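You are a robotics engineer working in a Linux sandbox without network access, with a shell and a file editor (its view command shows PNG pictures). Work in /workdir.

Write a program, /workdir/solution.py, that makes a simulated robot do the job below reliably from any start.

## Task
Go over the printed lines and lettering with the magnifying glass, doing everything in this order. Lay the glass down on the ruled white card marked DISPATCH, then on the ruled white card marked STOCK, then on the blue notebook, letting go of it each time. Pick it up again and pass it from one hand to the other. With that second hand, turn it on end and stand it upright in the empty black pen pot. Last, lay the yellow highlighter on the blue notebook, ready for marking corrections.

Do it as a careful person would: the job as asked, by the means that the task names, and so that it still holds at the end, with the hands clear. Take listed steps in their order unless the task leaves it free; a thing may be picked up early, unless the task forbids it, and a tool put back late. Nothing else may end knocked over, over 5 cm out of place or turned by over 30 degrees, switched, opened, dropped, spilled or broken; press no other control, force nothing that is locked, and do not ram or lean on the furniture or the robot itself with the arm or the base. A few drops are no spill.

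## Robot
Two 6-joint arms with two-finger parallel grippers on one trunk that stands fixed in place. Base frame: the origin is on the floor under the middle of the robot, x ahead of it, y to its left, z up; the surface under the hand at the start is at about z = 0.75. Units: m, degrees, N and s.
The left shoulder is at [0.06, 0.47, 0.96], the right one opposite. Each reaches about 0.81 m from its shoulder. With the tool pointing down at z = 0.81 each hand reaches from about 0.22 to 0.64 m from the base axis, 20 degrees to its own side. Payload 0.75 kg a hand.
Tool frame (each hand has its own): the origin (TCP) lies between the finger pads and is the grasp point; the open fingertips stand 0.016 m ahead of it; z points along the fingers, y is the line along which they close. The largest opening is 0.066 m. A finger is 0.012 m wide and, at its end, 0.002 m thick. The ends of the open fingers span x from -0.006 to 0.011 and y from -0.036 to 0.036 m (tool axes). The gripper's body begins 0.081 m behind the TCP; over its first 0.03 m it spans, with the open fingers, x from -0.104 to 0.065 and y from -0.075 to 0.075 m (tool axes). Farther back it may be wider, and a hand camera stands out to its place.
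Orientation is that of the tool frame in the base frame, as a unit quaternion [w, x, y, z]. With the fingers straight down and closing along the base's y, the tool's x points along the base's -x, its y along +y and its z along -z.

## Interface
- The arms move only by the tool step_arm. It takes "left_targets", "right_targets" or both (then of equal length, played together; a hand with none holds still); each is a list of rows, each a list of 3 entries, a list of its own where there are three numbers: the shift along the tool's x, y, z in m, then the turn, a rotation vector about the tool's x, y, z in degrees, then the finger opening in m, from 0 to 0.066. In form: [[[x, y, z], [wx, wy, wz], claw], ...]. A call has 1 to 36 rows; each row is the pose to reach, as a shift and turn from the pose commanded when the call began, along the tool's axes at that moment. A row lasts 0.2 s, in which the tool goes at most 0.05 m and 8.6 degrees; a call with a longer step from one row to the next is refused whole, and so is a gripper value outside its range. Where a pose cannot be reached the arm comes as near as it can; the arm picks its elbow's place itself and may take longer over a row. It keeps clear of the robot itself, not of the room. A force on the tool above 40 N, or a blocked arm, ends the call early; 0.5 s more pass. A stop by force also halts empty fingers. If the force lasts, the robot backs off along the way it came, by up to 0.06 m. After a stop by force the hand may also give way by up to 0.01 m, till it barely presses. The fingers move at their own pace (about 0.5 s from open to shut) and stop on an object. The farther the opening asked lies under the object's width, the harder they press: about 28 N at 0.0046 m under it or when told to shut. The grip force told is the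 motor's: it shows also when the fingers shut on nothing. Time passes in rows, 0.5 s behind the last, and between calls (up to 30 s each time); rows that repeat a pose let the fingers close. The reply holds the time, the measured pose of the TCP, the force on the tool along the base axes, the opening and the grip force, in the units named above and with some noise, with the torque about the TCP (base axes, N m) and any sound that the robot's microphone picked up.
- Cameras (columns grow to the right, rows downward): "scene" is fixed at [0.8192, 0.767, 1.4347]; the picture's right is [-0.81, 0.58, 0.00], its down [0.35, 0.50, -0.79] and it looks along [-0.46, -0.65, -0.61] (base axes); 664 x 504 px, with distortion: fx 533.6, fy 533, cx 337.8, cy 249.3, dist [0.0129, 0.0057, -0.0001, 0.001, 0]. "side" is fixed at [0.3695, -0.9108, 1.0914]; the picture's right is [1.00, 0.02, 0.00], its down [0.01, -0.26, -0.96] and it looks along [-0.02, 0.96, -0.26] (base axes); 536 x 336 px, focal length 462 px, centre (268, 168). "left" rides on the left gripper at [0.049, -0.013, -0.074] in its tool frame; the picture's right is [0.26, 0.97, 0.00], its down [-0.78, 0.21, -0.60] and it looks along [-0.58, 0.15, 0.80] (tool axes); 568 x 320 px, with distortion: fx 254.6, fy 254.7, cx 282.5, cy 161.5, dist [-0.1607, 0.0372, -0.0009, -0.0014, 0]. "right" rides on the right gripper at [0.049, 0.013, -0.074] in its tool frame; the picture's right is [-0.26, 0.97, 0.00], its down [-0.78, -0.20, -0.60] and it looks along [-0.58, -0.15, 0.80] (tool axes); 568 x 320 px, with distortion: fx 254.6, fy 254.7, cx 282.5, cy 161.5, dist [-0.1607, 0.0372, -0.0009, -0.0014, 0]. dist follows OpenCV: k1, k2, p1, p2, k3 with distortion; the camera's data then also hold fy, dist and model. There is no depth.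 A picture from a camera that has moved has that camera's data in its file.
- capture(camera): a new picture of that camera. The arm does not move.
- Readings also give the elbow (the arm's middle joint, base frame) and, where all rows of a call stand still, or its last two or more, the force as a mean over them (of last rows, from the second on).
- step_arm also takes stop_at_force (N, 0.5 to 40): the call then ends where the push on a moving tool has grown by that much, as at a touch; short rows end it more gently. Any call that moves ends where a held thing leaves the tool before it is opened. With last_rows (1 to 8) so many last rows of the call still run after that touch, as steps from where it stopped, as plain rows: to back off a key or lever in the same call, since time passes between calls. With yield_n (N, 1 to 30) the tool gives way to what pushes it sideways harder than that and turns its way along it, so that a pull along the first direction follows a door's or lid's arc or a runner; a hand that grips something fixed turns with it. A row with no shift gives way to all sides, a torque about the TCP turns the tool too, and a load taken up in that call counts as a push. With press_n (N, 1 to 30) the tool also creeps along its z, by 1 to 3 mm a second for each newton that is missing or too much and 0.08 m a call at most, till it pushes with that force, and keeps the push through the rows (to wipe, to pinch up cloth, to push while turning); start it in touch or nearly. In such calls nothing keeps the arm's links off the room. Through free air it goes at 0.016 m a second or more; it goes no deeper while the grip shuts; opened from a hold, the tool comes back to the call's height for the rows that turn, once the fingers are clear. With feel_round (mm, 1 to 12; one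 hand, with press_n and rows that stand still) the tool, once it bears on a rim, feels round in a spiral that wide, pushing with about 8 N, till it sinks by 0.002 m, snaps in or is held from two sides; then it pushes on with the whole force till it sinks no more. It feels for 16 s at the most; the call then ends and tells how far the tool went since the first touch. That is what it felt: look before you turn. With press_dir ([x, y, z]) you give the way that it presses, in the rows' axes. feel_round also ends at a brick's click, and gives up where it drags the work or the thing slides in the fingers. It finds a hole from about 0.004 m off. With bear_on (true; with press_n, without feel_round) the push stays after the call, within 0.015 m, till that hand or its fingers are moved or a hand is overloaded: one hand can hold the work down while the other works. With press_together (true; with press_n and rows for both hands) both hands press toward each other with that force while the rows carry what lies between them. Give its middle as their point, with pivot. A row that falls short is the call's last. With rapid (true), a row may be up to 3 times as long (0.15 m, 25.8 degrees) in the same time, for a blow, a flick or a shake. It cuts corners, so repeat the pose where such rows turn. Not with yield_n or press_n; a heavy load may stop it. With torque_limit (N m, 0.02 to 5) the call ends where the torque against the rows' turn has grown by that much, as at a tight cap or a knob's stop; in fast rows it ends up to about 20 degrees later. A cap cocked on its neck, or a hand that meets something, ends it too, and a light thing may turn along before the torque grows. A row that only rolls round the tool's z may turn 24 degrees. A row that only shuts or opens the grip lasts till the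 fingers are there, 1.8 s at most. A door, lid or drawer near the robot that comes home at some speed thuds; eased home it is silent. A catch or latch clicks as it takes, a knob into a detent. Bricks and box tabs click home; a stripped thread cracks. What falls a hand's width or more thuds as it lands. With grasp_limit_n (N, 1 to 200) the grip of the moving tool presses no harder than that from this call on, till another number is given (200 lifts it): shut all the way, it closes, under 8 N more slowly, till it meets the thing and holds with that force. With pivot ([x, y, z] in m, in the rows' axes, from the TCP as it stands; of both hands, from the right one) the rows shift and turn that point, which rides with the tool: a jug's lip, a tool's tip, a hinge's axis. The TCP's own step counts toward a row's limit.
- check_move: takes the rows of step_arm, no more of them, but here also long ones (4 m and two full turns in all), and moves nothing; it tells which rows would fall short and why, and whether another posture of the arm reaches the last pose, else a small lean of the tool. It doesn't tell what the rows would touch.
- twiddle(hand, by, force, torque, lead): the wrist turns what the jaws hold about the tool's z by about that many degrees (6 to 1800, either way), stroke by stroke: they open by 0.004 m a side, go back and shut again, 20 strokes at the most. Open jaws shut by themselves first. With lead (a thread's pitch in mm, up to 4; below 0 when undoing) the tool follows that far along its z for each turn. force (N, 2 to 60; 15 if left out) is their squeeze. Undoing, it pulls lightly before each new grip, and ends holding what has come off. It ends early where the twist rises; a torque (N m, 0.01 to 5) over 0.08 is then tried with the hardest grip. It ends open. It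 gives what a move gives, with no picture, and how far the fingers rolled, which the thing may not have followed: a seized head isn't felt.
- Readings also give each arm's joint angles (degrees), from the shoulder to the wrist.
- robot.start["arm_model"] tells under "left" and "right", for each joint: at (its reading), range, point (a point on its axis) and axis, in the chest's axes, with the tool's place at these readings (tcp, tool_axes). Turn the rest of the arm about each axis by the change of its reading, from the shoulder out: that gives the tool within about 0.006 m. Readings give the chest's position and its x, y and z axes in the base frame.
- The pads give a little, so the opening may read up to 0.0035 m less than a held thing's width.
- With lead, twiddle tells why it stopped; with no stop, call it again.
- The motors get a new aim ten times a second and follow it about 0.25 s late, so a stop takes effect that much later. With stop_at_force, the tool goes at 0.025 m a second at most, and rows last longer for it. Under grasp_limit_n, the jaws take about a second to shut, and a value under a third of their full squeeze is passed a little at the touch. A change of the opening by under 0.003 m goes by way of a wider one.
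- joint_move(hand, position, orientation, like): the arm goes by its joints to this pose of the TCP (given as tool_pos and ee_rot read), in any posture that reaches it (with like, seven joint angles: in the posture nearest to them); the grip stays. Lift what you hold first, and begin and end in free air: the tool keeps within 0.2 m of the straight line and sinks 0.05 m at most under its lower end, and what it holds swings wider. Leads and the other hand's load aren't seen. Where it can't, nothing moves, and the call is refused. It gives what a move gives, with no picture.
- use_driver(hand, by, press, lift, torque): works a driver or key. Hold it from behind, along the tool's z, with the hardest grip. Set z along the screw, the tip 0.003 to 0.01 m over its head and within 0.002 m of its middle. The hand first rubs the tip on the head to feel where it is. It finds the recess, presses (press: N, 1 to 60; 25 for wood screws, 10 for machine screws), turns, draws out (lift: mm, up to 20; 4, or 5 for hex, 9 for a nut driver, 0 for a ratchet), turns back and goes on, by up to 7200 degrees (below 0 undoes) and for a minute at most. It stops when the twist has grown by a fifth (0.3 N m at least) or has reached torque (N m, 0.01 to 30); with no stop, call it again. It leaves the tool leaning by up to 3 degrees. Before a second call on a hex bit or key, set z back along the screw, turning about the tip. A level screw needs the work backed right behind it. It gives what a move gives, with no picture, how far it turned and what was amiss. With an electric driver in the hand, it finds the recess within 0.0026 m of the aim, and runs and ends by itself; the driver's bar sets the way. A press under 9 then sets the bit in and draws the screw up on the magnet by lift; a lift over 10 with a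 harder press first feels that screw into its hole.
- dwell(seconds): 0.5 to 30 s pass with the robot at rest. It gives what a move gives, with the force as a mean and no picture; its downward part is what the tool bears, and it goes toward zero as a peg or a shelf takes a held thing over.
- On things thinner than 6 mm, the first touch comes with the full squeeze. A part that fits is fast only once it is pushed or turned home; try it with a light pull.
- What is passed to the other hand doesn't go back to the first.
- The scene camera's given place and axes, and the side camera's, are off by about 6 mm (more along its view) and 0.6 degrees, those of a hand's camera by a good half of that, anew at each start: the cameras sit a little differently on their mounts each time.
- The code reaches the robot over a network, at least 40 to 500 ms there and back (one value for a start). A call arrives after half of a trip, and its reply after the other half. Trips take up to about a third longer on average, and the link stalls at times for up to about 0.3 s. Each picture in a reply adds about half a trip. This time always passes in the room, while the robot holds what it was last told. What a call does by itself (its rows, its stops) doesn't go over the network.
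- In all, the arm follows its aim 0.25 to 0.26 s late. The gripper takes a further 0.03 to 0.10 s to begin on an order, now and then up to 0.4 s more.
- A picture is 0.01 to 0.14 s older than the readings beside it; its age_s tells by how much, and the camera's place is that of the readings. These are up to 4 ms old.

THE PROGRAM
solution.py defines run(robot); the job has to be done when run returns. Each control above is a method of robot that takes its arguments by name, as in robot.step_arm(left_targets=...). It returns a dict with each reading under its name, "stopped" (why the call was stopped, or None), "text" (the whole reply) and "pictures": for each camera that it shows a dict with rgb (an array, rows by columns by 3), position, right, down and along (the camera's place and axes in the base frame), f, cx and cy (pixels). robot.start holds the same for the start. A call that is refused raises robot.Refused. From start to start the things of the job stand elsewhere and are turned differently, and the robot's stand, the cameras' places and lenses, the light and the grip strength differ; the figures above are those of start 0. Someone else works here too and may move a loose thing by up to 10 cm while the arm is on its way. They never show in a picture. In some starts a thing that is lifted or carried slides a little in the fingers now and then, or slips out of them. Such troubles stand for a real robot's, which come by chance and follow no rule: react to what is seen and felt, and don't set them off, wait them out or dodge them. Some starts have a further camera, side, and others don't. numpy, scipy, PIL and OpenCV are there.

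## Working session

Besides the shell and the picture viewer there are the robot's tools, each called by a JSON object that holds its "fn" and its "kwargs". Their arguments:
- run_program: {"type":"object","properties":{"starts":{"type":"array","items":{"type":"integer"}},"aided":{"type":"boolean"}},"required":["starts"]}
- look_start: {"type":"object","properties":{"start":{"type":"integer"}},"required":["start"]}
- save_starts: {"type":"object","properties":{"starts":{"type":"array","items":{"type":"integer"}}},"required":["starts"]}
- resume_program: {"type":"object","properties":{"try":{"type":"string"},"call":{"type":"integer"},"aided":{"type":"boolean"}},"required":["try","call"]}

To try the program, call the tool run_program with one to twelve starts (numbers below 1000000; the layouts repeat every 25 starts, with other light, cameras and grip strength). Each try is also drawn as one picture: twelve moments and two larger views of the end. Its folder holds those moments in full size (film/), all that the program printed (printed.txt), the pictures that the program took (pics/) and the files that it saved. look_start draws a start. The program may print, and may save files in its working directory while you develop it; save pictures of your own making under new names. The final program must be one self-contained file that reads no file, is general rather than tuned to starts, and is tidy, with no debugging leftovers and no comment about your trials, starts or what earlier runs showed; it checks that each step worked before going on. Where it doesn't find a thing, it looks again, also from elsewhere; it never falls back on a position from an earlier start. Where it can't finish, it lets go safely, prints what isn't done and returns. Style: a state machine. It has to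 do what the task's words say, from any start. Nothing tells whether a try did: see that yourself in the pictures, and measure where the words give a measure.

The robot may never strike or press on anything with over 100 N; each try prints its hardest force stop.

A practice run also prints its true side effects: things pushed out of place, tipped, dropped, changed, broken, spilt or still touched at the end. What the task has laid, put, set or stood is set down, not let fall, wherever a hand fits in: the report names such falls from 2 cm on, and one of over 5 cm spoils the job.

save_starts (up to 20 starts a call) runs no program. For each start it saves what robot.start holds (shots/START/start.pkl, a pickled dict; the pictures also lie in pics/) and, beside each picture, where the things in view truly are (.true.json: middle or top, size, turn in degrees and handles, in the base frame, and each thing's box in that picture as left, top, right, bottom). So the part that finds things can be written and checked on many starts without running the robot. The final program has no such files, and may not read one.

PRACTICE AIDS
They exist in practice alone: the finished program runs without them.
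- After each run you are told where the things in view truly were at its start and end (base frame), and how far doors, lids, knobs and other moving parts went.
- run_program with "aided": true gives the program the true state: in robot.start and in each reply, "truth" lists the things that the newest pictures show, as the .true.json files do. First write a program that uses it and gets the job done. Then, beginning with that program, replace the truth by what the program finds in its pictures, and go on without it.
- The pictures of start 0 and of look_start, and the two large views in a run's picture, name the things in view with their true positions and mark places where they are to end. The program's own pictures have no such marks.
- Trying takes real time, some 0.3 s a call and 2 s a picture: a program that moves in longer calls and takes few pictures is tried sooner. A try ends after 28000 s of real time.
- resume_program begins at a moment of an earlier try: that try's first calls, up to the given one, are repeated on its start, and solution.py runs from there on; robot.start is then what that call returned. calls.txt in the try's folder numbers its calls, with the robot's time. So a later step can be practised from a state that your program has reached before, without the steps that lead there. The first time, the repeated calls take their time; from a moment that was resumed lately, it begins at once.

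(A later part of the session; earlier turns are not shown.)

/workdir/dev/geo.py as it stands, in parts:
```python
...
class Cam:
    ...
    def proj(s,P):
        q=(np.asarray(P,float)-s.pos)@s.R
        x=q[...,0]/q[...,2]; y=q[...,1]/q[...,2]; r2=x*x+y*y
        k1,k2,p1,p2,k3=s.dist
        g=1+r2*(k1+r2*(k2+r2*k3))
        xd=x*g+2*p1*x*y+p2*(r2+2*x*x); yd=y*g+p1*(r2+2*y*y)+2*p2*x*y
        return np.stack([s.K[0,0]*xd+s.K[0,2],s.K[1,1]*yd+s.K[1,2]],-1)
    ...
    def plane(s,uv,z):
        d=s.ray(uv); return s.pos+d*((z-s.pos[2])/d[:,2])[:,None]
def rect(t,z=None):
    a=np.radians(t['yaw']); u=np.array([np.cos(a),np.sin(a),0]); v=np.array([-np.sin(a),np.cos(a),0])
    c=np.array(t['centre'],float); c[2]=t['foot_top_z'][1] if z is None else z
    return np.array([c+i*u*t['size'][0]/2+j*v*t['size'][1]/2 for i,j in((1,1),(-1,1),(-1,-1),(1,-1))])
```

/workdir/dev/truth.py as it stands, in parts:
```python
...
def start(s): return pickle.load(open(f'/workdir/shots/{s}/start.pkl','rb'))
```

```bash
cd /workdir; ls -R runs/003_start0 | head -40; cat runs/003_start0/calls.txt; grep -v '^right\|^chest' runs/003_start0/printed.txt | head -80
```

```text
runs/003_start0:
calls.txt
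film
film.png
pics
printed.txt
solution.py

runs/003_start0/film:
00_0s.png
01_0s.png
02_0s.png
03_9s.png
04_9s.png
05_9s.png
06_9s.png
07_9s.png
08_9s.png
09_11s.png
10_11s.png
11_11s.png

runs/003_start0/pics:
000_left.json
000_left.png
000_right.json
000_right.png
000_scene.json
000_scene.png
000_side.json
000_side.png
002_left.json
002_left.png
1 1.6 s step_arm
2 1.7 s capture
3 1.8 s check_move
4 3.1 s joint_move
5 4.7 s dwell
6 9.1 s step_arm
7 10.2 s step_arm
8 11.4 s step_arm
/workdir/runs/003_start0 True ['Refused', 'start']
--- a ['stopped', 'text', 'time', 'left_tool_pos', 'left_ee_rot', 'left_contact_force', 'left_torque', 'left_grip_width', 'left_gripper_force', 'left_joint angles', 'left_elbow', 'right_tool_pos', 'right_ee_rot', 'right_contact_force', 'right_torque', 'right_grip_width', 'right_gripper_force', 'right_joint angles', 'right_elbow', "left joints allow a turn about the tool's z of", 'chest position', 'chest axes', 'pictures'] []
time: 1.6
left_tool_pos: [0.4515, 0.3921, 0.968]
left_ee_rot: [0.002, 0.0, 1.0, -0.001]
left_contact_force: [2.6, -1.1, 7.1]
left_torque: [0.05, 0.35, 0.04]
left_grip_width: 0.066
left_gripper_force: 0.0
left_joint angles: [11.2, 9.6, 0.0, 95.5, 0.1, 74.7, 11.1]
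left_elbow: [0.1685, 0.4472, 1.2499]
left joints allow a turn about the tool's z of: [180.0, -160.0]
--- cap ['stopped', 'text', 'taken', 'pictures'] ['left']
taken
--- chk ['stopped', 'text', 'left hand would fall short', 'pictures'] []
left hand would fall short: row 2 (row 2: joint 2 at its end (1 is at the shoulder); short by 0.299 m and 0.0 degrees; no clear posture reaches the last pose from here)
--- jm ['stopped', 'text', 'time', 'left_tool_pos', 'left_ee_rot', 'left_contact_force', 'left_torque', 'left_grip_width', 'left_gripper_force', 'left_joint angles', 'left_elbow', 'right_tool_pos', 'right_ee_rot', 'right_contact_force', 'right_torque', 'right_grip_width', 'right_gripper_force', 'right_joint angles', 'right_elbow', 'chest position', 'chest axes', 'pictures'] []
time: 3.1
left_tool_pos: [0.4007, 0.4483, 0.8508]
left_ee_rot: [-0.003, -0.003, 1.0, 0.001]
left_contact_force: [2.7, -1.1, 6.8]
left_torque: [-0.07, 0.32, 0.1]
left_grip_width: 0.066
left_gripper_force: 0.0
left_joint angles: [3.7, 10.5, 0.0, 119.7, -0.1, 50.1, 4.0]
left_elbow: [0.174, 0.4627, 1.2444]
--- dw  []
time: 4.7
left_tool_pos: [0.3997, 0.4484, 0.8497]
left_ee_rot: [-0.003, -0.003, 1.0, 0.001]
left_contact_force: [2.6, -2.1, 5.9]
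left_mean force: [3.28, -1.09, 6.67]
left_torque: [-0.1, 0.38, 0.13]
left_grip_width: 0.066
left_gripper_force: 0.1
left_joint angles: [3.7, 10.5, 0.0, 119.9, -0.1, 49.9, 4.0]
left_elbow: [0.174, 0.4627, 1.2444]
--- b  []
time: 9.1
left_tool_pos: [0.4015, 0.45, 0.7661]
left_ee_rot: [0.001, 0.005, 1.0, -0.001]
left_contact_force: [-0.1, 0.2, 4.8]
left_torque: [-0.18, -0.24, -0.15]
left_grip_width: 0.0398
left_gripper_force: 0.1
left_joint angles: [3.3, 22.9, 0.0, 122.6, 0.2, 34.4, 2.5]
left_elbow: [0.2288, 0.4627, 1.213]
left joints allow a turn about the tool's z of: [170.0, -170.0]
stopped in row 19 (left hand): the force on the tool changed by as much as was asked; the commanded pose now lies on the row's line, as far along as the tool got
stopped in row 19 (left hand): the force on the tool changed by as much as was asked; the commanded pose now lies on the row's line, as far along as the tool got
--- c  []
time: 10.2
left_tool_pos: [0.4014, 0.45, 0.7662]
left_ee_rot: [0.001, 0.005, 1.0, -0.001]
left_contact_force: [0.3, -0.1, 4.7]
left_mean force: [0.48, 0.41, 4.22]
left_torque: [-0.1, -0.06, -0.18]
left_grip_width: 0.0398
left_gripper_force: 0.0
left_joint angles: [3.3, 22.9, 0.0, 122.6, 0.3, 34.5, 2.5]
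left_elbow: [0.2288, 0.4627, 1.213]
left joints allow a turn about the tool's z of: [170.0, -170.0]
--- c  []
time: 11.4
left_tool_pos: [0.3956, 0.4505, 0.786]
left_ee_rot: [-0.012, 0.003, 1.0, -0.001]
left_contact_force: [-1.8, -0.6, -11.3]
left_mean force: [-2.03, -0.69, -10.89]
left_torque: [0.01, -0.43, -0.07]
left_grip_width: 0.0402
left_gripper_force: 0.0
left_joint angles: [3.2, 19.6, 0.0, 122.5, 0.3, 39.3, 2.5]
left_elbow: [0.2191, 0.4598, 1.2216]
left joints allow a turn about the tool's z of: [170.0, -170.0]
```

```bash
cd /workdir; cat > dev/arm0.py <<'E'
import numpy as np, pickle
from scipy.spatial.transform import Rotation as Rot
from geo import *
def pose(R,p):
    T=np.eye(4); T[:3,:3]=R; T[:3,3]=p; return T
def rotv(v): return cv2.Rodrigues(np.asarray(v,float))[0]
def logr(R): return Rot.from_matrix(R).as_rotvec()
def quat2R(q): return Rot.from_quat([q[1],q[2],q[3],q[0]]).as_matrix()
def R2quat(R):
    q=Rot.from_matrix(R).as_quat(); return [float(q[3]),float(q[0]),float(q[1]),float(q[2])]
DOWN=np.diag([-1.,1,-1])
def tool_R(yaw,tilt):
    "heading yaw (deg) = way the camera looks; tilt (deg) = fingers lean toward the heading"
    return rotv([0,0,np.radians(yaw)])@rotv([0,-np.radians(tilt),0])@DOWN
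J=[0,1,3,4,5,6]
class Kin:
    def __init__(s,start,side):
        m=start['arm_model'][side]; c=np.array(start['chest position'])
        s.q0=np.radians(np.array(m['at'])[J]); s.lim=np.radians(np.array(m['range'])[J])
        s.pt=np.array(m['point'])[J]+c; s.ax=np.array(m['axis'])[J]; s.ax/=np.linalg.norm(s.ax,axis=1)[:,None]
        u,_,vt=np.linalg.svd(np.array(m['tool_axes']).T); s.T0=pose(u@vt,np.array(m['tcp'])+c)
    def fk(s,q,jac=False):
        T=np.eye(4); A=[];P=[]
        for i in range(6):
            A.append(T[:3,:3]@s.ax[i]); P.append(T[:3,:3]@s.pt[i]+T[:3,3])
            R=rotv(s.ax[i]*(q[i]-s.q0[i])); T=T@pose(R,s.pt[i]-R@s.pt[i])
        T=T@s.T0
        if not jac: return T
        A=np.array(A);P=np.array(P)
        return T,np.vstack([np.cross(A,T[:3,3]-P).T,A.T]),P
    def ik(s,T,q):
        q=q.copy()
        for _ in range(60):
            F,Jm,_=s.fk(q,True); e=np.r_[T[:3,3]-F[:3,3],0.2*logr(T[:3,:3]@F[:3,:3].T)]
            if np.linalg.norm(e)<1e-4: break
            Jm[3:]*=0.2; d=np.linalg.solve(Jm.T@Jm+1e-4*np.eye(6),Jm.T@e)
            q=np.clip(q+d*min(1,0.4/np.abs(d).max()),s.lim[:,0],s.lim[:,1])
        return q,np.linalg.norm(e)
class Arm:
    def __init__(s,robot,side):
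        s.robot=robot; s.side=side; s.kin=Kin(robot.start,side); s.read(robot.start); s.cmd=s.T.copy(); s.grip=0.066
    def read(s,r):
        k=s.side+'_'
        s.T=pose(quat2R(r[k+'ee_rot']),r[k+'tool_pos']); s.q=np.radians(np.array(r[k+'joint angles'])[J])
        s.F=np.array(r[k+'contact_force']); s.M=np.array(r[k+'torque']); s.w=r[k+'grip_width']; s.gf=r[k+'gripper_force']; s.last=r
    def move(s,T,grip=None,step=0.04,dstep=7.5,hold=0,**kw):
        if grip is not None: s.grip=grip
        while True:
            d=s.cmd[:3,:3].T@(T[:3,3]-s.cmd[:3,3]); w=np.degrees(logr(s.cmd[:3,:3].T@T[:3,:3]))
            n=int(max(1,np.ceil(np.linalg.norm(d)/step),np.ceil(np.linalg.norm(w)/dstep))); m=min(n,36-hold)
            rows=[[(d*i/n).tolist(),(w*i/n).tolist(),s.grip] for i in range(1,m+1)]
            rows+=[rows[-1]]*hold
            r=s.robot.step_arm(**{s.side+'_targets':rows},**kw); s.read(r)
            s.cmd=s.cmd@pose(rotv(np.radians(w*m/n)),d*m/n)
            if r['stopped']:
                s.cmd=s.T.copy(); return r
            if m==n: return r
    def jump(s,T):
        r=s.robot.joint_move(hand=s.side,position=T[:3,3].tolist(),orientation=R2quat(T[:3,:3])); s.read(r); s.cmd=T.copy(); return r
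    def shot(s): return s.robot.capture(camera=s.side)['pictures'][s.side]
E
cat > solution.py <<'E'
import sys; sys.path.insert(0,'/workdir/dev')
from arm0 import *
def run(robot):
    T={t['name']:t for t in robot.start['truth']} if isinstance(robot.start['truth'],list) else None
    if T is None: print(robot.start['truth'])
    L=Arm(robot,'left'); R=Arm(robot,'right')
    R.jump(pose(tool_R(0,0),[0.35,-0.4,1.0]))
    L.jump(pose(tool_R(0,0),[0.35,0.3,1.0]))
    rng=np.random.default_rng(1); log=[]
    c1=np.array(T['dispatch card']['centre']); c2=np.array(T['index card']['centre'])
    yaws=list(np.linspace(-40,120,8))+list(np.linspace(120,-170,14))+list(np.linspace(-170,0,8))
    for yaw in yaws:
        for k in range(200):
            tilt=rng.uniform(-20,25); Rm=tool_R(yaw,tilt)@rotv([rng.normal()*0.12,0,0])
            tgt=c1+(c2-c1)*rng.uniform(0.2,0.8)
            d=Rm@np.array([-0.25,0.05,0.95]); d/=np.linalg.norm(d)
            cam=tgt-d*rng.uniform(0.22,0.36); p=cam-Rm@np.array([0.049,-0.013,-0.074])
            if p[2]<0.89 or p[0]<0.28 or p[1]<-0.05: continue
            q,e=L.kin.ik(pose(Rm,p),L.q)
            if e<1e-3 and q[2]>0.45: break
        else: continue
        r=L.move(pose(Rm,p),hold=1)
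        pic=L.shot()
        log.append(dict(cmd=L.cmd.copy(),T=L.T,q=L.q,F=L.F,M=L.M,pic=pic,qc=q))
        print(round(yaw),np.round((L.T[:3,3]-p)*1000,1),np.round(np.degrees(logr(L.T[:3,:3]@Rm.T)),1),np.round((L.kin.fk(L.q)[:3,3]-L.T[:3,3])*1000,1),np.round(np.degrees(L.q-q),1),r['stopped'])
    pickle.dump(dict(log=log,start=robot.start,truth=T),open('log.pkl','wb'))
E
```

```text
(no output)
```

{"fn": "run_program", "kwargs": {"starts": [0,4,5], "aided": true}}

```text
start 0: the program ran to its end; ended at 58 s after 62 calls; force stops 0; side effects: none; picture: runs/004_start0/film.png
truly, at the start (base frame, m): magnifying glass middle [0.34, 0.123, 0.759], turned 58.0 degrees; dispatch card middle [0.587, 0.184, 0.75], turned 82.0 degrees; index card middle [0.385, 0.265, 0.75], turned -136.0 degrees; notebook middle [0.39, -0.12, 0.756], turned -90.0 degrees; pen pot middle [0.647, 0.425, 0.799], turned 120.0 degrees; highlighter middle [0.273, -0.301, 0.758], turned 1.0 degrees; letter scale tare button middle [0.529, -0.07, 0.769], slid to -0.0 (shut 0.0, open 0.002); letter scale middle [0.615, -0.015, 0.759], turned -90.0 degrees; strip of staples middle [0.697, 0.173, 0.753], turned -90.0 degrees
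truly, at the end (base frame, m): magnifying glass middle [0.34, 0.123, 0.759], turned 58.0 degrees; dispatch card middle [0.587, 0.184, 0.75], turned 82.0 degrees; index card middle [0.385, 0.265, 0.75], turned -136.0 degrees; notebook middle [0.39, -0.12, 0.756], turned -90.0 degrees; pen pot middle [0.647, 0.425, 0.799], turned 120.0 degrees; highlighter middle [0.273, -0.301, 0.758], turned 1.0 degrees; letter scale tare button middle [0.529, -0.07, 0.769], slid to -0.0 (shut 0.0, open 0.002); letter tray middle [0.685, -0.25, 0.782], turned -90.0 degrees; strip of staples middle [0.697, 0.173, 0.753], turned -90.0 degrees
truly, parts that move: letter scale tare button slides from 0 (shut) to 2 (open) mm: -0 at the start, -0 to -0 on the way, -0 at the end
  0.1 0.2] [-0.2  2.4 -0.3  0.2  0.3 -0.3] None
29 [-2.5  2.3 -7.8] [ 0.6  0.8 -0.4] [-0.   0.3  0.2] [-0.1  0.1  1.4 -0.1 -0.5 -0.5] None
51 [-4.2  1.8 -7.2] [ 0.5  1.  -0.5] [-0.4  0.1 -0.4] [ 0.1 -0.1  1.7 -0.2 -0.3 -0.6] None
74 [ -1.2   1.4 -25.2] [ 1.1  2.9 -0.1] [0.1 0.1 0.3] [-0.2  2.6  0.2  0.1  0.3 -0.2] None
97 [ -0.1   1.7 -22.8] [ 1.3  2.3 -0.2] [-0.4  0.1 -0.3] [-0.2  3.1 -0.5  0.1  0.1 -0.5] None
120 [-1.2  2.5 -7.3] [ 0.4  0.7 -0.1] [-0.4 -0.  -0. ] [-0.1  0.2  1.1  0.1 -0.6 -0.1] None
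120 [  1.4  -0.8 -16.6] [1.3 2.  0.2] [0.1 0.4 0.4] [ 0.2  2.2 -0.1 -0.6 -0.1  0.7] None
98 [-2.6  0.6 -8. ] [0.3 0.8 0.5] [-0.1 -0.1 -0.3] [ 0.1  0.1  1.4  0.1 -0.7  0.5] None
75 [-2.2  2.1 -6.9] [0.3 1.1 0.3] [ 0.2  0.1 -0.4] [-0.2  0.1  1.2  0.3 -0.3  0.1] None
53 [-0.3 -1.  -1.7] [-0.3  0.3  0.3] [ 0.1  0.1 -0.9] [-0.1  0.4 -0.2  0.5  0.   0.2] None
31 [-2.9 -0.4 -7.7] [0.5 0.6 0.3] [-0.3 -0.2 -0.1] [ 0.3 -0.5  2.5 -0.3 -1.1  0.2] None
8 [ -1.4   2.1 -27.3] [1.4 2.9 0.4] [-0.3  0.  -0.7] [-0.1  3.   0.1  0.1  0.2  0.3] None
-14 [ -1.   -0.3 -14.8] [1.1 2.  0.1] [ 0.1 -0.  -0.3] [0.  2.1 0.  0.3 0.1 0. ] None
-36 [-0.5  0.9 -7.2] [0.4 0.7 0.3] [0.3 0.2 0. ] [-0.1  0.6  0.5 -0.1 -0.3  0.2] None
-58 [ 1.4  0.5 -8.4] [0.3 1.1 0.4] [-0.  -0.   0.3] [-0.2  1.1 -0.4  0.2  0.2  0.3] None
-81 [-2.7 -0.8 -3.1] [0.1 0.5 0.4] [-0.  -0.1 -0.5] [ 0.2 -0.1  0.9  0.2 -0.2  0.6] None
-103 [ -2.8   1.7 -16.5] [0.6 1.8 0.2] [-0.1 -0.1  0.1] [-0.   1.2  0.9 -0.1 -0.2  0. ] None
-125 [  0.1   0.4 -25.6] [1.2 2.4 0.1] [0.  0.  0.3] [-0.1  2.7  0.2  0.1 -0.3  0. ] None
-148 [-2.7  0.7 -7.5] [0.6 0.6 0.3] [-0.   0.4 -0.1] [ 0.1  0.1  1.2 -0.4 -0.6  0.1] None
-170 [ -2.1   0.4 -25.9] [1.1 2.9 0.1] [-0.1  0.1  0.2] [-0.   3.  -0.3  0.3  0.3  0. ] None
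-170 [ -0.5  -1.2 -25.1] [ 1.2  3.  -0.2] [-0.1 -0.4 -0.1] [ 0.1  2.7  0.4  0.3  0.2 -0.2] None
-146 [-2.8  0.1 -7.6] [ 0.3  0.9 -0.3] [-0.4 -0.3  0.3] [ 0.2  0.2  1.2 -0.1 -0.4 -0.3] None
-121 [ -1.5   1.1 -19.8] [ 0.9  2.6 -0.4] [ 0.1 -0.3 -0. ] [ 0.1  2.6 -0.1 -0.3  0.2 -0.2] None
-97 [-2.6  4.3 -7.4] [ 0.4  0.9 -0.2] [-0.   0.4 -0. ] [-0.3 -0.1  1.5  0.2 -0.7 -0.5] None
-73 [ -2.6   0.1 -18.6] [ 1.3  2.2 -0.2] [ 0.5 -0.3  0.5] [ 0.3  2.5 -0.3 -0.6  0.2  0.4] None
-49 [  0.   -1.1 -11.6] [ 0.4  1.1 -0.3] [-0.1 -0.2  0. ] [ 0.2  1.7  0.4  0.1 -0.8 -0.4] None
-24 [-3.3  5.3 -6.6] [0.5 0.8 0.2] [-0.3  0.5 -0.4] [-0.4 -0.1  1.4  0.1 -0.3 -0.3] None
0 [ 1.8  3.6 -9.1] [1.1 1.2 0. ] [ 0.   0.1 -0.2] [-1.   1.4  0.2  0.6 -0.2 -1.2] None

start 4: the program ran to its end; ended at 62 s after 62 calls; force stops 0; side effects: none; picture: runs/004_start4/film.png
truly, at the start (base frame, m): magnifying glass middle [0.362, 0.077, 0.759], turned -127.0 degrees; dispatch card middle [0.512, 0.209, 0.75], turned 92.0 degrees; index card middle [0.295, 0.253, 0.75], turned -162.0 degrees; notebook middle [0.32, -0.15, 0.756], turned 85.0 degrees; pen pot middle [0.675, 0.399, 0.799], turned 45.0 degrees; highlighter middle [0.311, -0.308, 0.758], turned 124.0 degrees; letter scale tare button middle [0.529, -0.07, 0.769], slid to -0.0 (shut 0.0, open 0.002); letter scale middle [0.615, -0.015, 0.759], turned -90.0 degrees
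truly, at the end (base frame, m): magnifying glass middle [0.362, 0.077, 0.759], turned -127.0 degrees; dispatch card middle [0.512, 0.209, 0.75], turned 92.0 degrees; index card middle [0.295, 0.253, 0.75], turned -162.0 degrees; notebook middle [0.32, -0.15, 0.756], turned 85.0 degrees; pen pot middle [0.675, 0.399, 0.799], turned 45.0 degrees; highlighter middle [0.311, -0.308, 0.758], turned 124.0 degrees; strip of staples middle [0.697, 0.174, 0.753], turned -90.0 degrees; strip of staples middle [0.702, 0.147, 0.753], turned -90.0 degrees; open staple box middle [0.705, 0.16, 0.755], turned -90.0 degrees; strip of staples middle [0.711, 0.174, 0.753], turned -90.0 degrees; letter scale middle [0.615, -0.015, 0.759], turned -90.0 degrees; letter scale tare button middle [0.529, -0.07, 0.769], slid to -0.0 (shut 0.0, open 0.002); ink pad middle [0.835, 0.08, 0.758], turned -90.0 degrees; letter tray middle [0.685, -0.25, 0.782], turned -90.0 degrees; rubber stamp middle [0.785, -0.035, 0.789], turned -78.0 degrees
truly, parts that move: letter scale tare button slides from 0 (shut) to 2 (open) mm: -0 at the start, -0 to -0 on the way, -0 at the end
] [-0.2  1.7  0.1  0.3  0.1 -0.3] None
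29 [-2.3  1.  -5.8] [ 0.3  0.6 -0.3] [-0.1 -0.1  0.5] [ 0.   0.2  0.7  0.1 -0.3 -0.4] None
51 [-3.8  1.1 -5.9] [ 0.4  0.9 -0.5] [-0.1  0.4  0.1] [ 0.   0.3  0.8 -0.   0.  -0.4] None
74 [-0.7  1.7 -5.8] [ 0.5  0.8 -0.1] [0.2 0.1 0.4] [-0.2  0.2  0.8  0.3 -0.3 -0.2] None
97 [-2.3  1.1 -6. ] [ 0.8  0.6 -0.4] [ 0.2  0.1 -0.3] [ 0.2  0.2  1.2 -0.2 -0.4 -0.2] None
120 [ -0.8  -0.6 -16.9] [ 1.4  2.1 -0.3] [-0.4 -0.4 -0. ] [ 0.3  2.2 -0.1 -0.2  0.4  0. ] None
120 [-1.1 -0.3 -8.5] [ 0.7  0.8 -0.2] [-0.1 -0.1  0.3] [ 0.2  0.5  0.7 -0.2 -0.2 -0.1] None
98 [ -1.9   1.8 -14.9] [1.5 1.8 0.3] [ 0.2  0.3 -0.4] [-0.1  2.3 -0.1  0.1  0.2  0.2] None
75 [ 0.6  0.5 -2.9] [-0.2  0.3  0.3] [0.1 0.1 0.2] [-0.3  0.3  0.1  0.4 -0.4 -0.1] None
53 [-1.9  1.1 -7.7] [0.7 0.6 0. ] [-0.2  0.4 -0.5] [ 0.   0.3  1.1  0.1 -0.4  0.2] None
31 [ -1.4   1.2 -14.8] [1.4 1.5 0.4] [-0.4  0.3 -0.5] [-0.1  2.2 -0.   0.4 -0.   0.2] None
8 [-2.4  0.1 -5.1] [0.5 0.7 0.1] [-0.3 -0.4 -0.4] [ 0.2  0.3  0.8 -0.1 -0.2  0.3] None
-14 [  1.   -0.1 -15.4] [1.3 2.2 0.3] [-0.1 -0.1 -0.3] [-0.2  2.4 -0.2  0.4  0.4  0.1] None
-36 [-0.6 -0.3 -6.1] [1.  1.2 0. ] [-0.1 -0.4 -0.1] [ 0.5  1.3 -0.2 -0.7  0.4  0.8] None
-58 [-2.6 -0.4 -6.1] [0.3 0.8 0. ] [0.  0.4 0.1] [ 0.1  0.3  0.7  0.  -0.1  0.2] None
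-81 [-0.9 -0.1 -5.4] [ 0.6  1.5 -0.2] [ 0.3  0.1 -0. ] [ 0.   1.4 -0.2 -0.1  0.4  0.1] None
-103 [-2.2  2.  -6.4] [0.3 0.5 0.2] [-0.1 -0.1  0.1] [-0.  -0.1  1.3  0.  -0.6  0.3] None
-125 [-0.3  1.6 -2.1] [-0.3  0.4  0.3] [-0.1 -0.2  0.1] [-0.3 -0.1  0.4  0.4 -0.3 -0. ] None
-148 [ -2.    0.2 -19.9] [1.6 1.8 0.1] [-0.3 -0.3  0.3] [ 0.3  2.3  0.2 -0.3 -0.   0.4] None
-170 [ -1.5   2.7 -13.2] [1.2 1.6 0.1] [-0.2 -0.6  0.1] [-0.2  1.9 -0.   0.6 -0.  -0.7] None
-170 [-2.6  0.3 -5.1] [0.7 0.5 0.3] [-0.3 -0.3 -0.1] [ 0.3  0.2  0.8 -0.2 -0.3  0.5] None
-146 [ -0.8   1.1 -20.9] [ 1.6  2.4 -0.1] [-0.1 -0.2  0.4] [-0.   2.2  0.8 -0.  -0.2 -0.2] None
-121 [-2.4  0.1 -6.8] [ 0.4  0.8 -0.5] [-0.1  0.1  0.4] [ 0.1  0.1  1.1  0.  -0.4 -0.3] None
-97 [-0.7  0.4 -2.9] [0.4 0.5 0. ] [-0.6 -0.3  0.3] [ 0.1  0.3 -0.   0.   0.3  0. ] None
-73 [ -2.6  -0.3 -15.9] [ 1.2  2.  -0.1] [ 0.   0.1 -0. ] [ 0.4  2.   0.1 -0.6 -0.1  0.6] None
-49 [ -2.2   2.9 -18.8] [1.4 2.3 0.1] [-0.2  0.3 -0.5] [-0.2  2.1  0.9 -0.1 -0.3 -0. ] None
-24 [ -0.5   1.9 -11.7] [ 1.6  1.4 -0.1] [ 0.4 -0.2  0.4] [-0.2  1.8 -0.1  0.1  0.1 -0.3] None
0 [-3.3  0.8 -6.5] [ 0.5  0.7 -0.5] [-0.6 -0.5  0.4] [ 0.2  0.2  0.9  0.1 -0.4 -0.3] None

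start 5: the program ran to its end; ended at 81 s after 62 calls; force stops 0; side effects: none; picture: runs/004_start5/film.png
truly, at the start (base frame, m): magnifying glass middle [0.312, 0.074, 0.759], turned -132.0 degrees; dispatch card middle [0.54, 0.229, 0.75], turned 5.0 degrees; index card middle [0.296, 0.298, 0.75], turned 158.0 degrees; notebook middle [0.305, -0.161, 0.756], turned -88.0 degrees; pen pot middle [0.452, 0.353, 0.799], turned -113.0 degrees; highlighter middle [0.289, -0.33, 0.758], turned 38.0 degrees; letter scale tare button middle [0.479, -0.07, 0.769], slid to -0.0 (shut 0.0, open 0.002); letter scale middle [0.565, -0.015, 0.759], turned -90.0 degrees
truly, at the end (base frame, m): magnifying glass middle [0.312, 0.074, 0.759], turned -132.0 degrees; dispatch card middle [0.54, 0.229, 0.75], turned 5.0 degrees; index card middle [0.296, 0.298, 0.75], turned 158.0 degrees; notebook middle [0.305, -0.161, 0.756], turned -88.0 degrees; pen pot middle [0.452, 0.353, 0.799], turned -113.0 degrees; highlighter middle [0.289, -0.33, 0.758], turned 38.0 degrees; strip of staples middle [0.647, 0.173, 0.753], turned -90.0 degrees; strip of staples middle [0.661, 0.173, 0.753], turned -90.0 degrees; open staple box middle [0.655, 0.16, 0.755], turned -90.0 degrees; strip of staples middle [0.652, 0.146, 0.753], turned -90.0 degrees; letter scale middle [0.565, -0.015, 0.759], turned -90.0 degrees; letter scale tare button middle [0.479, -0.07, 0.769], slid to -0.0 (shut 0.0, open 0.002); letter tray middle [0.635, -0.25, 0.782], turned -90.0 degrees; ink pad middle [0.785, 0.08, 0.758], turned -90.0 degrees
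truly, parts that move: letter scale tare button slides from 0 (shut) to 2 (open) mm: -0 at the start, -0 to -0 on the way, -0 at the end
[ 0.1  0.3 -0.1] [-0.6  1.7 -0.   0.2  0.2 -0.7] None
29 [-3.8  2.4 -5.8] [ 0.6  0.4 -0.4] [ 0.   0.2 -0.2] [ 0.1 -0.1  1.4 -0.4 -0.6 -0.1] None
51 [-4.2  2.4 -6.9] [ 0.6  0.9 -0.4] [-0.2 -0.3  0.6] [ 0.1  0.1  1.1 -0.3 -0.1 -0.4] None
74 [-0.   2.5 -4.3] [ 0.4  0.9 -0.3] [ 0.3  0.2 -0.2] [-0.3  0.4  0.3  0.1  0.2 -0.5] None
97 [-3.1  0.7 -6.8] [ 0.7  0.7 -0.3] [0.1 0.1 0.1] [ 0.2  0.2  1.2 -0.2 -0.4 -0.1] None
120 [ -0.3  -1.1 -17.5] [ 1.3  2.3 -0.3] [-0.1 -0.2  0.1] [ 0.2  2.5 -0.4 -0.1  0.5 -0. ] None
120 [-0.3 -1.4 -2.1] [-0.2  0.1  0.1] [0.1 0.2 0.2] [ 0.1  0.2  0.1  0.2 -0.4  0.1] None
98 [-2.9  2.6 -4.8] [0.1 0.5 0.4] [ 0.2 -0.3  0.1] [-0.1  0.1  0.8  0.3 -0.4  0.3] None
75 [-3.5  0.9 -7.6] [0.5 0.5 0.2] [-0.5  0.2 -0.2] [ 0.2  0.4  0.9  0.1 -0.4  0.6] None
53 [ -2.4   0.9 -18.1] [ 1.   2.2 -0.2] [ 0.3  0.1 -0.2] [ 0.1  1.9  1.1 -0.4 -0.6 -0.2] None
31 [-1.4  3.3 -4.6] [-0.1  0.8  0.3] [-0.5  0.2  0. ] [-0.5 -0.1  1.1  0.4 -0.3 -0.3] None
8 [-0.1  0.7 -6.8] [1.4 1.  0.3] [0.1 0.  0.1] [-0.2  1.4 -0.2  0.3  0.5 -0.1] None
-14 [-2.4 -0.5 -4.6] [0.4 0.8 0.2] [-0.4 -0.1  0.2] [ 0.3  0.3  0.3 -0.1  0.2  0.4] None
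-36 [-0.7  2.7 -5.7] [0.3 0.8 0.4] [ 0.2 -0.1  0.5] [-0.3  0.3  0.7  0.2 -0.1  0. ] None
-58 [-2.   0.4 -6.1] [0.5 1.  0.4] [ 0.  -0.  -0.5] [0.  0.6 0.3 0.2 0.2 0.3] None
-81 [ -1.1  -0.6 -20.3] [ 1.4  2.1 -0.2] [-0.2  0.4  0.2] [ 0.2  2.6 -0.2 -0.2  0.2  0.1] None
-103 [ -2.4   3.6 -17.6] [1.4 2.1 0.4] [0.3 0.2 0.3] [-0.3  2.3  0.1  0.3  0.1 -0. ] None
-125 [ -4.1   0.9 -17.6] [ 0.9  2.3 -0.1] [0.2 0.1 0.3] [ 0.1  1.8  1.1 -0.2 -0.3  0. ] None
-148 [-1.8  1.9 -5.4] [0.3 0.5 0.4] [-0.2  0.6  0.3] [-0.1 -0.   1.  -0.1 -0.4  0.4] None
-170 [-1.9  1.3 -7.1] [0.3 0.7 0.3] [-0.3 -0.   0.2] [-0.   0.1  1.2  0.1 -0.3  0.1] None
-170 [ -3.5   1.  -20.5] [ 1.1  2.2 -0.1] [0.2 0.7 0.2] [-0.   2.1  0.6  0.1 -0.3 -0.1] None
-146 [-3.4  0.3 -6.9] [ 0.8  0.6 -0.3] [0.1 0.3 0.3] [ 0.2 -0.2  1.6 -0.5 -0.7 -0.2] None
-121 [ -1.    0.8 -17. ] [ 1.1  2.  -0.1] [0.4 0.3 0.1] [-0.1  2.1  0.3 -0.1 -0.1 -0.1] None
-97 [ -2.2   0.2 -10.9] [ 0.9  1.7 -0.2] [-0.3  0.2  0.2] [ 0.3  1.5  0.1 -0.7  0.2  0.4] None
-73 [-3.2  3.6 -6.9] [ 0.5  0.5 -0. ] [ 0.1  0.6 -0.1] [-0.2  0.1  1.3 -0.2 -0.6 -0. ] None
-49 [  0.4   1.2 -17.4] [ 1.7  2.  -0.2] [-0.2  0.5 -0.1] [-0.1  2.1  0.7 -0.3 -0.1 -0.3] None
-24 [ 0.3  1.1 -5.9] [ 0.9  1.3 -0.5] [0.1 0.1 0.5] [-0.4  1.3 -0.3  0.2  0.5 -1. ] None
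0 [-4.5 -0.  -5. ] [ 0.5  0.6 -0.2] [-0.2  0.3  0.1] [ 0.3 -0.   1.  -0.2 -0.2  0.1] None
```

```bash
cd /workdir; cat > dev/pnp.py <<'E'
from arm0 import *
from scipy.optimize import least_squares
from scipy.ndimage import map_coordinates
def quads(cam):
    im=cam.rgb.astype(np.float32); mn=im.min(2); mx=im.max(2)
    w=((mn>0.72*mx)&(mn>0.55*np.percentile(mn,99))).astype(np.uint8)
    cs,_=cv2.findContours(w,cv2.RETR_EXTERNAL,cv2.CHAIN_APPROX_NONE); out=[]
    for c in cs:
        if cv2.contourArea(c)<500: continue
        P=cam.plane(c[:,0,:],0.75)[:,:2].astype(np.float32)
        (cx,cy),(a,b),ang=cv2.minAreaRect(P)
        if 0.05<min(a,b)<0.1 and 0.08<max(a,b)<0.16: out.append((np.array([cx,cy]),c))
    return out
def edges(cam,P,rng,n=24):
    g=cv2.GaussianBlur(cam.rgb[...,2].astype(np.float32),(0,0),0.7); out=[]
    for i in range(4):
        a,b=P[i],P[(i+1)%4]; X=a+(b-a)*np.linspace(0.06,0.94,n)[:,None]
        u=cam.proj(X); t=cam.proj(X+(b-a)*0.01)-u; t/=np.linalg.norm(t,axis=1)[:,None]; nn=np.c_[t[:,1],-t[:,0]]
        if np.mean(np.sum(nn*(u-cam.proj(P.mean(0))),1))<0: nn=-nn
        s=np.arange(-rng,rng+.01,0.25); S=u[:,None]+s[None,:,None]*nn[:,None]
        v=map_coordinates(g,[S[...,1],S[...,0]],order=1,cval=np.nan); d=-(v[:,4:]-v[:,:-4]); ok=np.isfinite(d).all(1)
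        for j in np.where(ok)[0]:
            k=np.argmax(d[j]); 
            if d[j,k]<12 or k<3 or k>d.shape[1]-4: continue
            ww=np.clip(d[j,max(0,k-4):k+5]-0.5*d[j,k],0,None); ss=s[2:-2][max(0,k-4):k+5]
            out.append(np.r_[X[j],u[j]+nn[j]*(ww@ss/ww.sum()),nn[j]])
    return np.array(out).reshape(-1,7)
def solve(pic,T):
    cam=Cam(pic); R0=cam.R.copy(); p0=cam.pos.copy()
    Q=quads(cam); cards=[T['dispatch card'],T['index card']]
    A=[];B=[]
    for c,cont in Q:
        for t in cards:
            if np.linalg.norm(c-t['centre'][:2])<0.06: A.append(np.r_[c,0.75]-p0); B.append(np.array(t['centre'])-p0)
    if len(A)<2: return None
    x=np.r_[Rot.align_vectors(np.array(B)/np.linalg.norm(B,axis=1)[:,None],np.array(A)/np.linalg.norm(A,axis=1)[:,None])[0].as_rotvec(),0,0,0]
    def setx(x): cam.R=rotv(x[:3])@R0; cam.pos=p0+x[3:]
    for rng in (10,6,3,3):
        setx(x); E=np.vstack([edges(cam,rect(t),rng) for t in cards+[T['notebook']]])
        def res(x): setx(x); return np.r_[np.sum((cam.proj(E[:,:3])-E[:,3:5])*E[:,5:7],1),x[3:]/0.05]
        o=least_squares(res,x,loss='cauchy',f_scale=rng/8); x=o.x
    setx(x); r=o.fun[:-3]
    return cam,E[np.abs(r)<0.8],np.median(np.abs(r)),x
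if __name__=='__main__':
  import sys
  for f in sys.argv[1:]:
    D=pickle.load(open(f+'/log.pkl','rb')); print(f)
    for l in D['log']:
        o=solve(l['pic'],D['truth'])
        if o is None: continue
        cam,E,r,x=o; c0=Cam(l['pic']); Tc0=pose(c0.R,c0.pos); Tc=pose(cam.R,cam.pos)
        Tt=Tc@np.linalg.inv(Tc0)@l['T']; l['E']=E; l['true']=Tt
        np.set_printoptions(suppress=True,linewidth=200)
        if f==sys.argv[1]: print(np.round(np.degrees(l['q'])),len(E),round(r,2),'rot',np.round(np.degrees(x[:3]),1),'rot_tool',np.round(np.degrees(l['T'][:3,:3].T@x[:3]),1),'dtcp',np.round((Tt-l['T'])[:3,3]*1000,0))
    pickle.dump(D,open(f+'/log.pkl','wb'))
E
cd dev; python3 pnp.py ../runs/004_start0 ../runs/004_start4 ../runs/004_start5
```

```text
../runs/004_start0
[28. 25. 80.  4. 82. 10.] 147 0.07 rot [ 1.7  1.1 -0.5] rot_tool [-1.3  1.5  0.2] dtcp [ 2.  1. -3.]
[34. 14. 95. -1. 69. 40.] 109 0.08 rot [ 1.3  1.1 -0.4] rot_tool [-1.3  0.9  0.5] dtcp [ 4.  4. -3.]
[22. 47. 46. 13. 95. 73.] 133 0.08 rot [ 1.2  1.2 -0.6] rot_tool [-1.8 -0.2  0.1] dtcp [ 1.  3. -4.]
[22. 38. 55. 13. 87. 96.] 129 0.11 rot [ 1.3  1.  -0.6] rot_tool [-1.4 -1.   0.3] dtcp [-0.  3. -4.]
[ 32.  36.  53.  -0.  87. 108.] 139 0.1 rot [ 1.2  0.8 -0.3] rot_tool [-1.1 -1.   0.3] dtcp [ 1.  5. -3.]
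[ 51.  40.  55. -17. 101. 106.] 149 0.1 rot [1.4 0.3 0.1] rot_tool [-1.  -1.   0.1] dtcp [4. 7. 0.]
[ 26.  42.  38.   8. 104.  59.] 143 0.08 rot [ 1.5  1.1 -0.3] rot_tool [-1.8  0.2 -0. ] dtcp [ 2.  2. -3.]
[ 35.   7. 101.  -3.  66.  22.] 147 0.08 rot [ 1.7  0.9 -0.4] rot_tool [-1.4  1.2  0.5] dtcp [ 4.  1. -4.]
[ 24.  19.  78.   6.  86. -12.] 55 0.11 rot [ 1.6  3.7 -0.8] rot_tool [0.9 4.  0.4] dtcp [-9.  3.  2.]
[ 17.  48.  45.  15.  94. -87.] 221 0.12 rot [ 1.3  1.2 -0.7] rot_tool [1.6 1.  0.2] dtcp [-1. -2. -2.]
[ 28.  38.  56.  -1.  92. -98.] 225 0.1 rot [ 1.4  0.9 -0.2] rot_tool [1.5 0.7 0.2] dtcp [-2.  0. -3.]
[  12.   40.   59.   20.   88. -135.] 180 0.13 rot [ 1.   1.3 -0.8] rot_tool [ 1.7 -0.5  0.2] dtcp [-3. -1. -2.]
[  26.   34.   71.    4.   71. -146.] 139 0.1 rot [ 1.1  1.  -0.6] rot_tool [ 1.3 -0.8  0.5] dtcp [-2.  2. -4.]
[  28.   22.   72.   -0.   83. -143.] 57 0.17 rot [ 26.1 -19.5   0.4] rot_tool [22.5 23.6  1.6] dtcp [ -93. -110.   -8.]
[  18.   40.   52.   10.  100. -127.] 196 0.11 rot [ 1.2  1.1 -0.5] rot_tool [ 1.7 -0.2  0. ] dtcp [-3.  0. -2.]
[  14.   24.   83.   16.   77. -112.] 240 0.13 rot [ 1.   1.2 -0.8] rot_tool [1.7 0.3 0.3] dtcp [-3. -2. -3.]
[ 39.  29.  76. -16.  76. -55.] 150 0.16 rot [ 2.7  0.3 -0. ] rot_tool [0.6 2.6 0.5] dtcp [ 1. -2. -3.]
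[ 21.  -7. 123.  12.  50. -35.] 168 0.07 rot [ 1.4  1.2 -0.8] rot_tool [0.2 1.9 0.7] dtcp [ 2. -3. -4.]
[ 48. -14. 129. -17.  49.  56.] 137 0.09 rot [ 1.8  0.3 -0.1] rot_tool [-1.7  0.4  0.7] dtcp [ 7.  2. -5.]
../runs/004_start4
../runs/004_start5
```

```bash
cd /workdir/dev; cat > fit0.py <<'E'
from pnp import *
import sys
np.set_printoptions(suppress=True,linewidth=200,precision=1)
for f in sys.argv[1:]:
    D=pickle.load(open(f+'/log.pkl','rb')); kin=Kin(D['start'],'left')
    L=[l for l in D['log'] if 'E' in l and len(l['E'])>100]
    print(f,len(L))
    if f!=sys.argv[1]:
      for l in L: 
        print(np.round(np.degrees(l['q'])),len(l['E']),'rot',np.degrees(logr(l['true'][:3,:3]@l['T'][:3,:3].T)),'dtcp',(l['true']-l['T'])[:3,3]*1000)
    def model(x,l,kind):
        c0=Cam(l['pic']); X=np.linalg.inv(l['T'])@pose(c0.R,c0.pos)@pose(rotv(x[:3]),x[3:6])
        F,Jm,_=kin.fk(l['q'],True); T=l['T'].copy()
        if kind=='joint': T=kin.fk(l['q']+x[6:12])@np.linalg.inv(F)@T
        if kind=='jointrot': T[:3,:3]=rotv(Jm[3:]@x[6:12])@T[:3,:3]; T[:3,3]+=x[12:15]
        if kind=='worldrot': T[:3,:3]=rotv(x[6:9])@T[:3,:3]; T[:3,3]+=x[12:15]
        Tc=T@X; c0.R=Tc[:3,:3]; c0.pos=Tc[:3,3]; return c0
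    for kind in ('joint','jointrot','worldrot'):
        def res(x): return np.concatenate([np.sum((model(x,l,kind).proj(l['E'][:,:3])-l['E'][:,3:5])*l['E'][:,5:7],1) for l in L]+[x*30])
        o=least_squares(res,np.zeros(15),loss='soft_l1'); x=o.x
        print(kind,'rms %.2f'%np.sqrt(np.mean(o.fun**2)),'mount',np.degrees(x[:3]),x[3:6]*1000,'dq',np.degrees(x[6:12]),x[12:]*1000)
E
python3 fit0.py ../runs/004_start0 ../runs/004_start4 ../runs/004_start5
```

```text
../runs/004_start0 17
joint rms 0.78 mount [ 0.3  0.9 -1.2] [-1.9  0.1  6.1] dq [-0.  -0.2 -0.1 -0.6  1.2 -1.7] [0. 0. 0.]
jointrot rms 0.54 mount [ 0.1  3.7 -4.7] [-6.4 -1.2  6.7] dq [ 0.4 -0.  -0.  -0.7  1.8 -5.7] [1.4 1.3 2.9]
worldrot rms 1.15 mount [ 0.1  0.5 -0.5] [-1.8 -4.  10.9] dq [ 1.   0.9 -1.1  0.   0.   0. ] [0.7 3.4 8. ]
../runs/004_start4 8
[ 29.  13.  94.   6.  64. 147.] 112 rot [ 0.6  1.4 -4.1] dtcp [ 2.2  9.1 -3.7]
[ 27.  52.  26.   8. 111. 150.] 111 rot [ 2.2  2.1 -3.7] dtcp [-3.5  3.4 -6.4]
[ 31. -25. 135.   5.  48.  -8.] 135 rot [-0.1  0.3 -4.5] dtcp [  6.   10.7 -10.6]
[ 18. -24. 140.  18.  48. -71.] 245 rot [ 1.2  0.6 -4.8] dtcp [ 2.5 -1.6 -5.2]
[ 36.  23.  70.  -8.  92. -66.] 248 rot [ 1.3  1.9 -3.5] dtcp [ 3.2  4.2 -1.6]
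[ 44.  30.  72. -16.  85. -78.] 140 rot [ 0.6  3.  -3. ] dtcp [7.3 8.5 0.2]
[  36.   27.   79.   -7.   78. -110.] 146 rot [ 1.7  1.8 -3.8] dtcp [ 2.   3.7 -1.8]
[ 37.  29.  76.  -8.  80. -58.] 180 rot [ 1.8  2.  -3.7] dtcp [ 4.1  2.5 -1.7]
joint rms 1.09 mount [-0.6 -1.4  0.8] [ 5.4 -4.5  5.4] dq [ 0.4  0.  -0.8 -1.4  2.2 -1.8] [0. 0. 0.]
jointrot rms 1.11 mount [-0.7  0.4 -0.8] [ 0.5 -4.8  4.4] dq [ 1.4  0.2  0.2 -1.   2.2 -3.3] [2.7 1.5 3.5]
worldrot rms 1.33 mount [-0.7 -0.7 -0.1] [ 3.9 -6.9  7.2] dq [ 2.1  1.4 -3.5  0.   0.  -0. ] [1.2 1.8 7.1]
../runs/004_start5 16
[ 28.  10. 103.   4.  75.  10.] 144 rot [-3.   1.8  3.1] dtcp [-3.3 -1.3  1. ]
[ 36.  -2. 114.  -2.  65.  42.] 137 rot [-3.3  2.1  3. ] dtcp [-4.6  0.7 -1.4]
[28. 21. 83.  3. 80. 56.] 122 rot [-3.1  1.8  2.7] dtcp [-3.5 -1.5  1.5]
[20. 29. 77. 12. 82. 68.] 165 rot [-3.1  1.2  2.7] dtcp [-1.9 -2.6  3.6]
[ 46.  29.  62. -11.  99. 120.] 192 rot [-3.1  2.3  1.7] dtcp [-5.   1.8 -0.6]
[ 25.  14.  92.   7.  65. 142.] 144 rot [-2.9  1.   2.8] dtcp [-2.  -3.4  2.7]
[ 46.  28.  83. -16.  81. 126.] 158 rot [-2.6  2.   2.9] dtcp [-5.4  1.1 -2.5]
[14. 11. 94. 19. 84. 64.] 152 rot [-2.8  0.7  2.6] dtcp [-2.7 -6.3  5.5]
[30. 14. 84.  5. 89. 60.] 143 rot [-3.4  1.8  2.3] dtcp [-4.2 -1.   2. ]
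[ 58. -11. 124. -24.  60.  77.] 133 rot [-2.7  2.9  2.9] dtcp [-5.9  5.5 -4.7]
[ 43.  28.  88. -18.  76. -54.] 140 rot [-1.6  2.1  3.3] dtcp [-3.4  1.7 -2.6]
[  18.   11.   97.    8.   77. -110.] 263 rot [-2.9  1.3  2.7] dtcp [ 0.8 -2.   1.8]
[  30.   18.   80.   -3.   88. -118.] 184 rot [-2.8  1.6  2.2] dtcp [-1.7 -1.  -0.3]
[  30.   23.   66.   -5.   90. -140.] 130 rot [-4.5  1.8  1.7] dtcp [-0.1  7.4 -0. ]
[ 27.  20.  84.  -1.  82. -94.] 268 rot [-2.8  1.7  2.5] dtcp [-1.3 -0.5  0.3]
[ 11.   2. 118.  21.  52. -96.] 175 rot [-3.1  1.1  3.4] dtcp [2.9 0.5 2.9]
joint rms 0.34 mount [ 0.2  0.  -0.3] [ 1.2 -1.2  0.1] dq [-1.3 -0.3  0.2  3.5  0.2  0.2] [0. 0. 0.]
jointrot rms 1.03 mount [  0.7  13.4 -18.1] [-18.8   3.9   3.7] dq [ -2.1  -0.2  -0.2   4.1  -0.5 -22.9] [-1.9  1.8  1.9]
worldrot rms 1.82 mount [ 0.7 -1.9  3.2] [ 2.9 -0.5  4.4] dq [-3.4  1.9  6.4  0.  -0.   0. ] [-1.4  2.   5.5]
```

```bash
cd /workdir/dev; cat > magview.py <<'E'
from pnp import *
ims=[]
for f in ['004_start0','004_start5','004_start4']:
    D=pickle.load(open('../runs/'+f+'/log.pkl','rb')); t=D['truth']['magnifying glass']
    a=np.radians(t['yaw']); u=np.array([np.cos(a),np.sin(a),0]); v=np.array([np.sin(a),-np.cos(a),0])
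    gx,gy=np.meshgrid(np.arange(-0.12,0.12,0.0005),np.arange(-0.06,0.06,0.0005))
    P=np.array(t['centre'])+gx[...,None]*u+gy[...,None]*v
    c=[]
    for l in D['log']:
        if 'true' not in l or len(l['E'])<100: continue
        cam=Cam(l['pic']); Tc=l['true']@np.linalg.inv(l['T'])@pose(cam.R,cam.pos); cam.R=Tc[:3,:3]; cam.pos=Tc[:3,3]
        uv=cam.proj(P).astype(np.float32); ins=((uv[...,0]>0)&(uv[...,0]<568)&(uv[...,1]>0)&(uv[...,1]<320))
        fing=(uv[...,1]>90)&((uv[...,0]<210)|(uv[...,0]>360))
        sc=(ins&~fing).mean()
        im=cv2.remap(cam.rgb[...,::-1],uv[...,0],uv[...,1],cv2.INTER_CUBIC); im=np.clip(im*3.5,0,255).astype(np.uint8)
        for x in range(40,480,100): cv2.line(im,(x,0),(x,8),(0,0,255))
        c.append((sc,im))
    c.sort(key=lambda z:-z[0]); ims.append(np.hstack([x[1] for x in c[:3]]))
cv2.imwrite('../view/a.png',np.vstack(ims))
E
python3 magview.py
```

```text
(no output)
```

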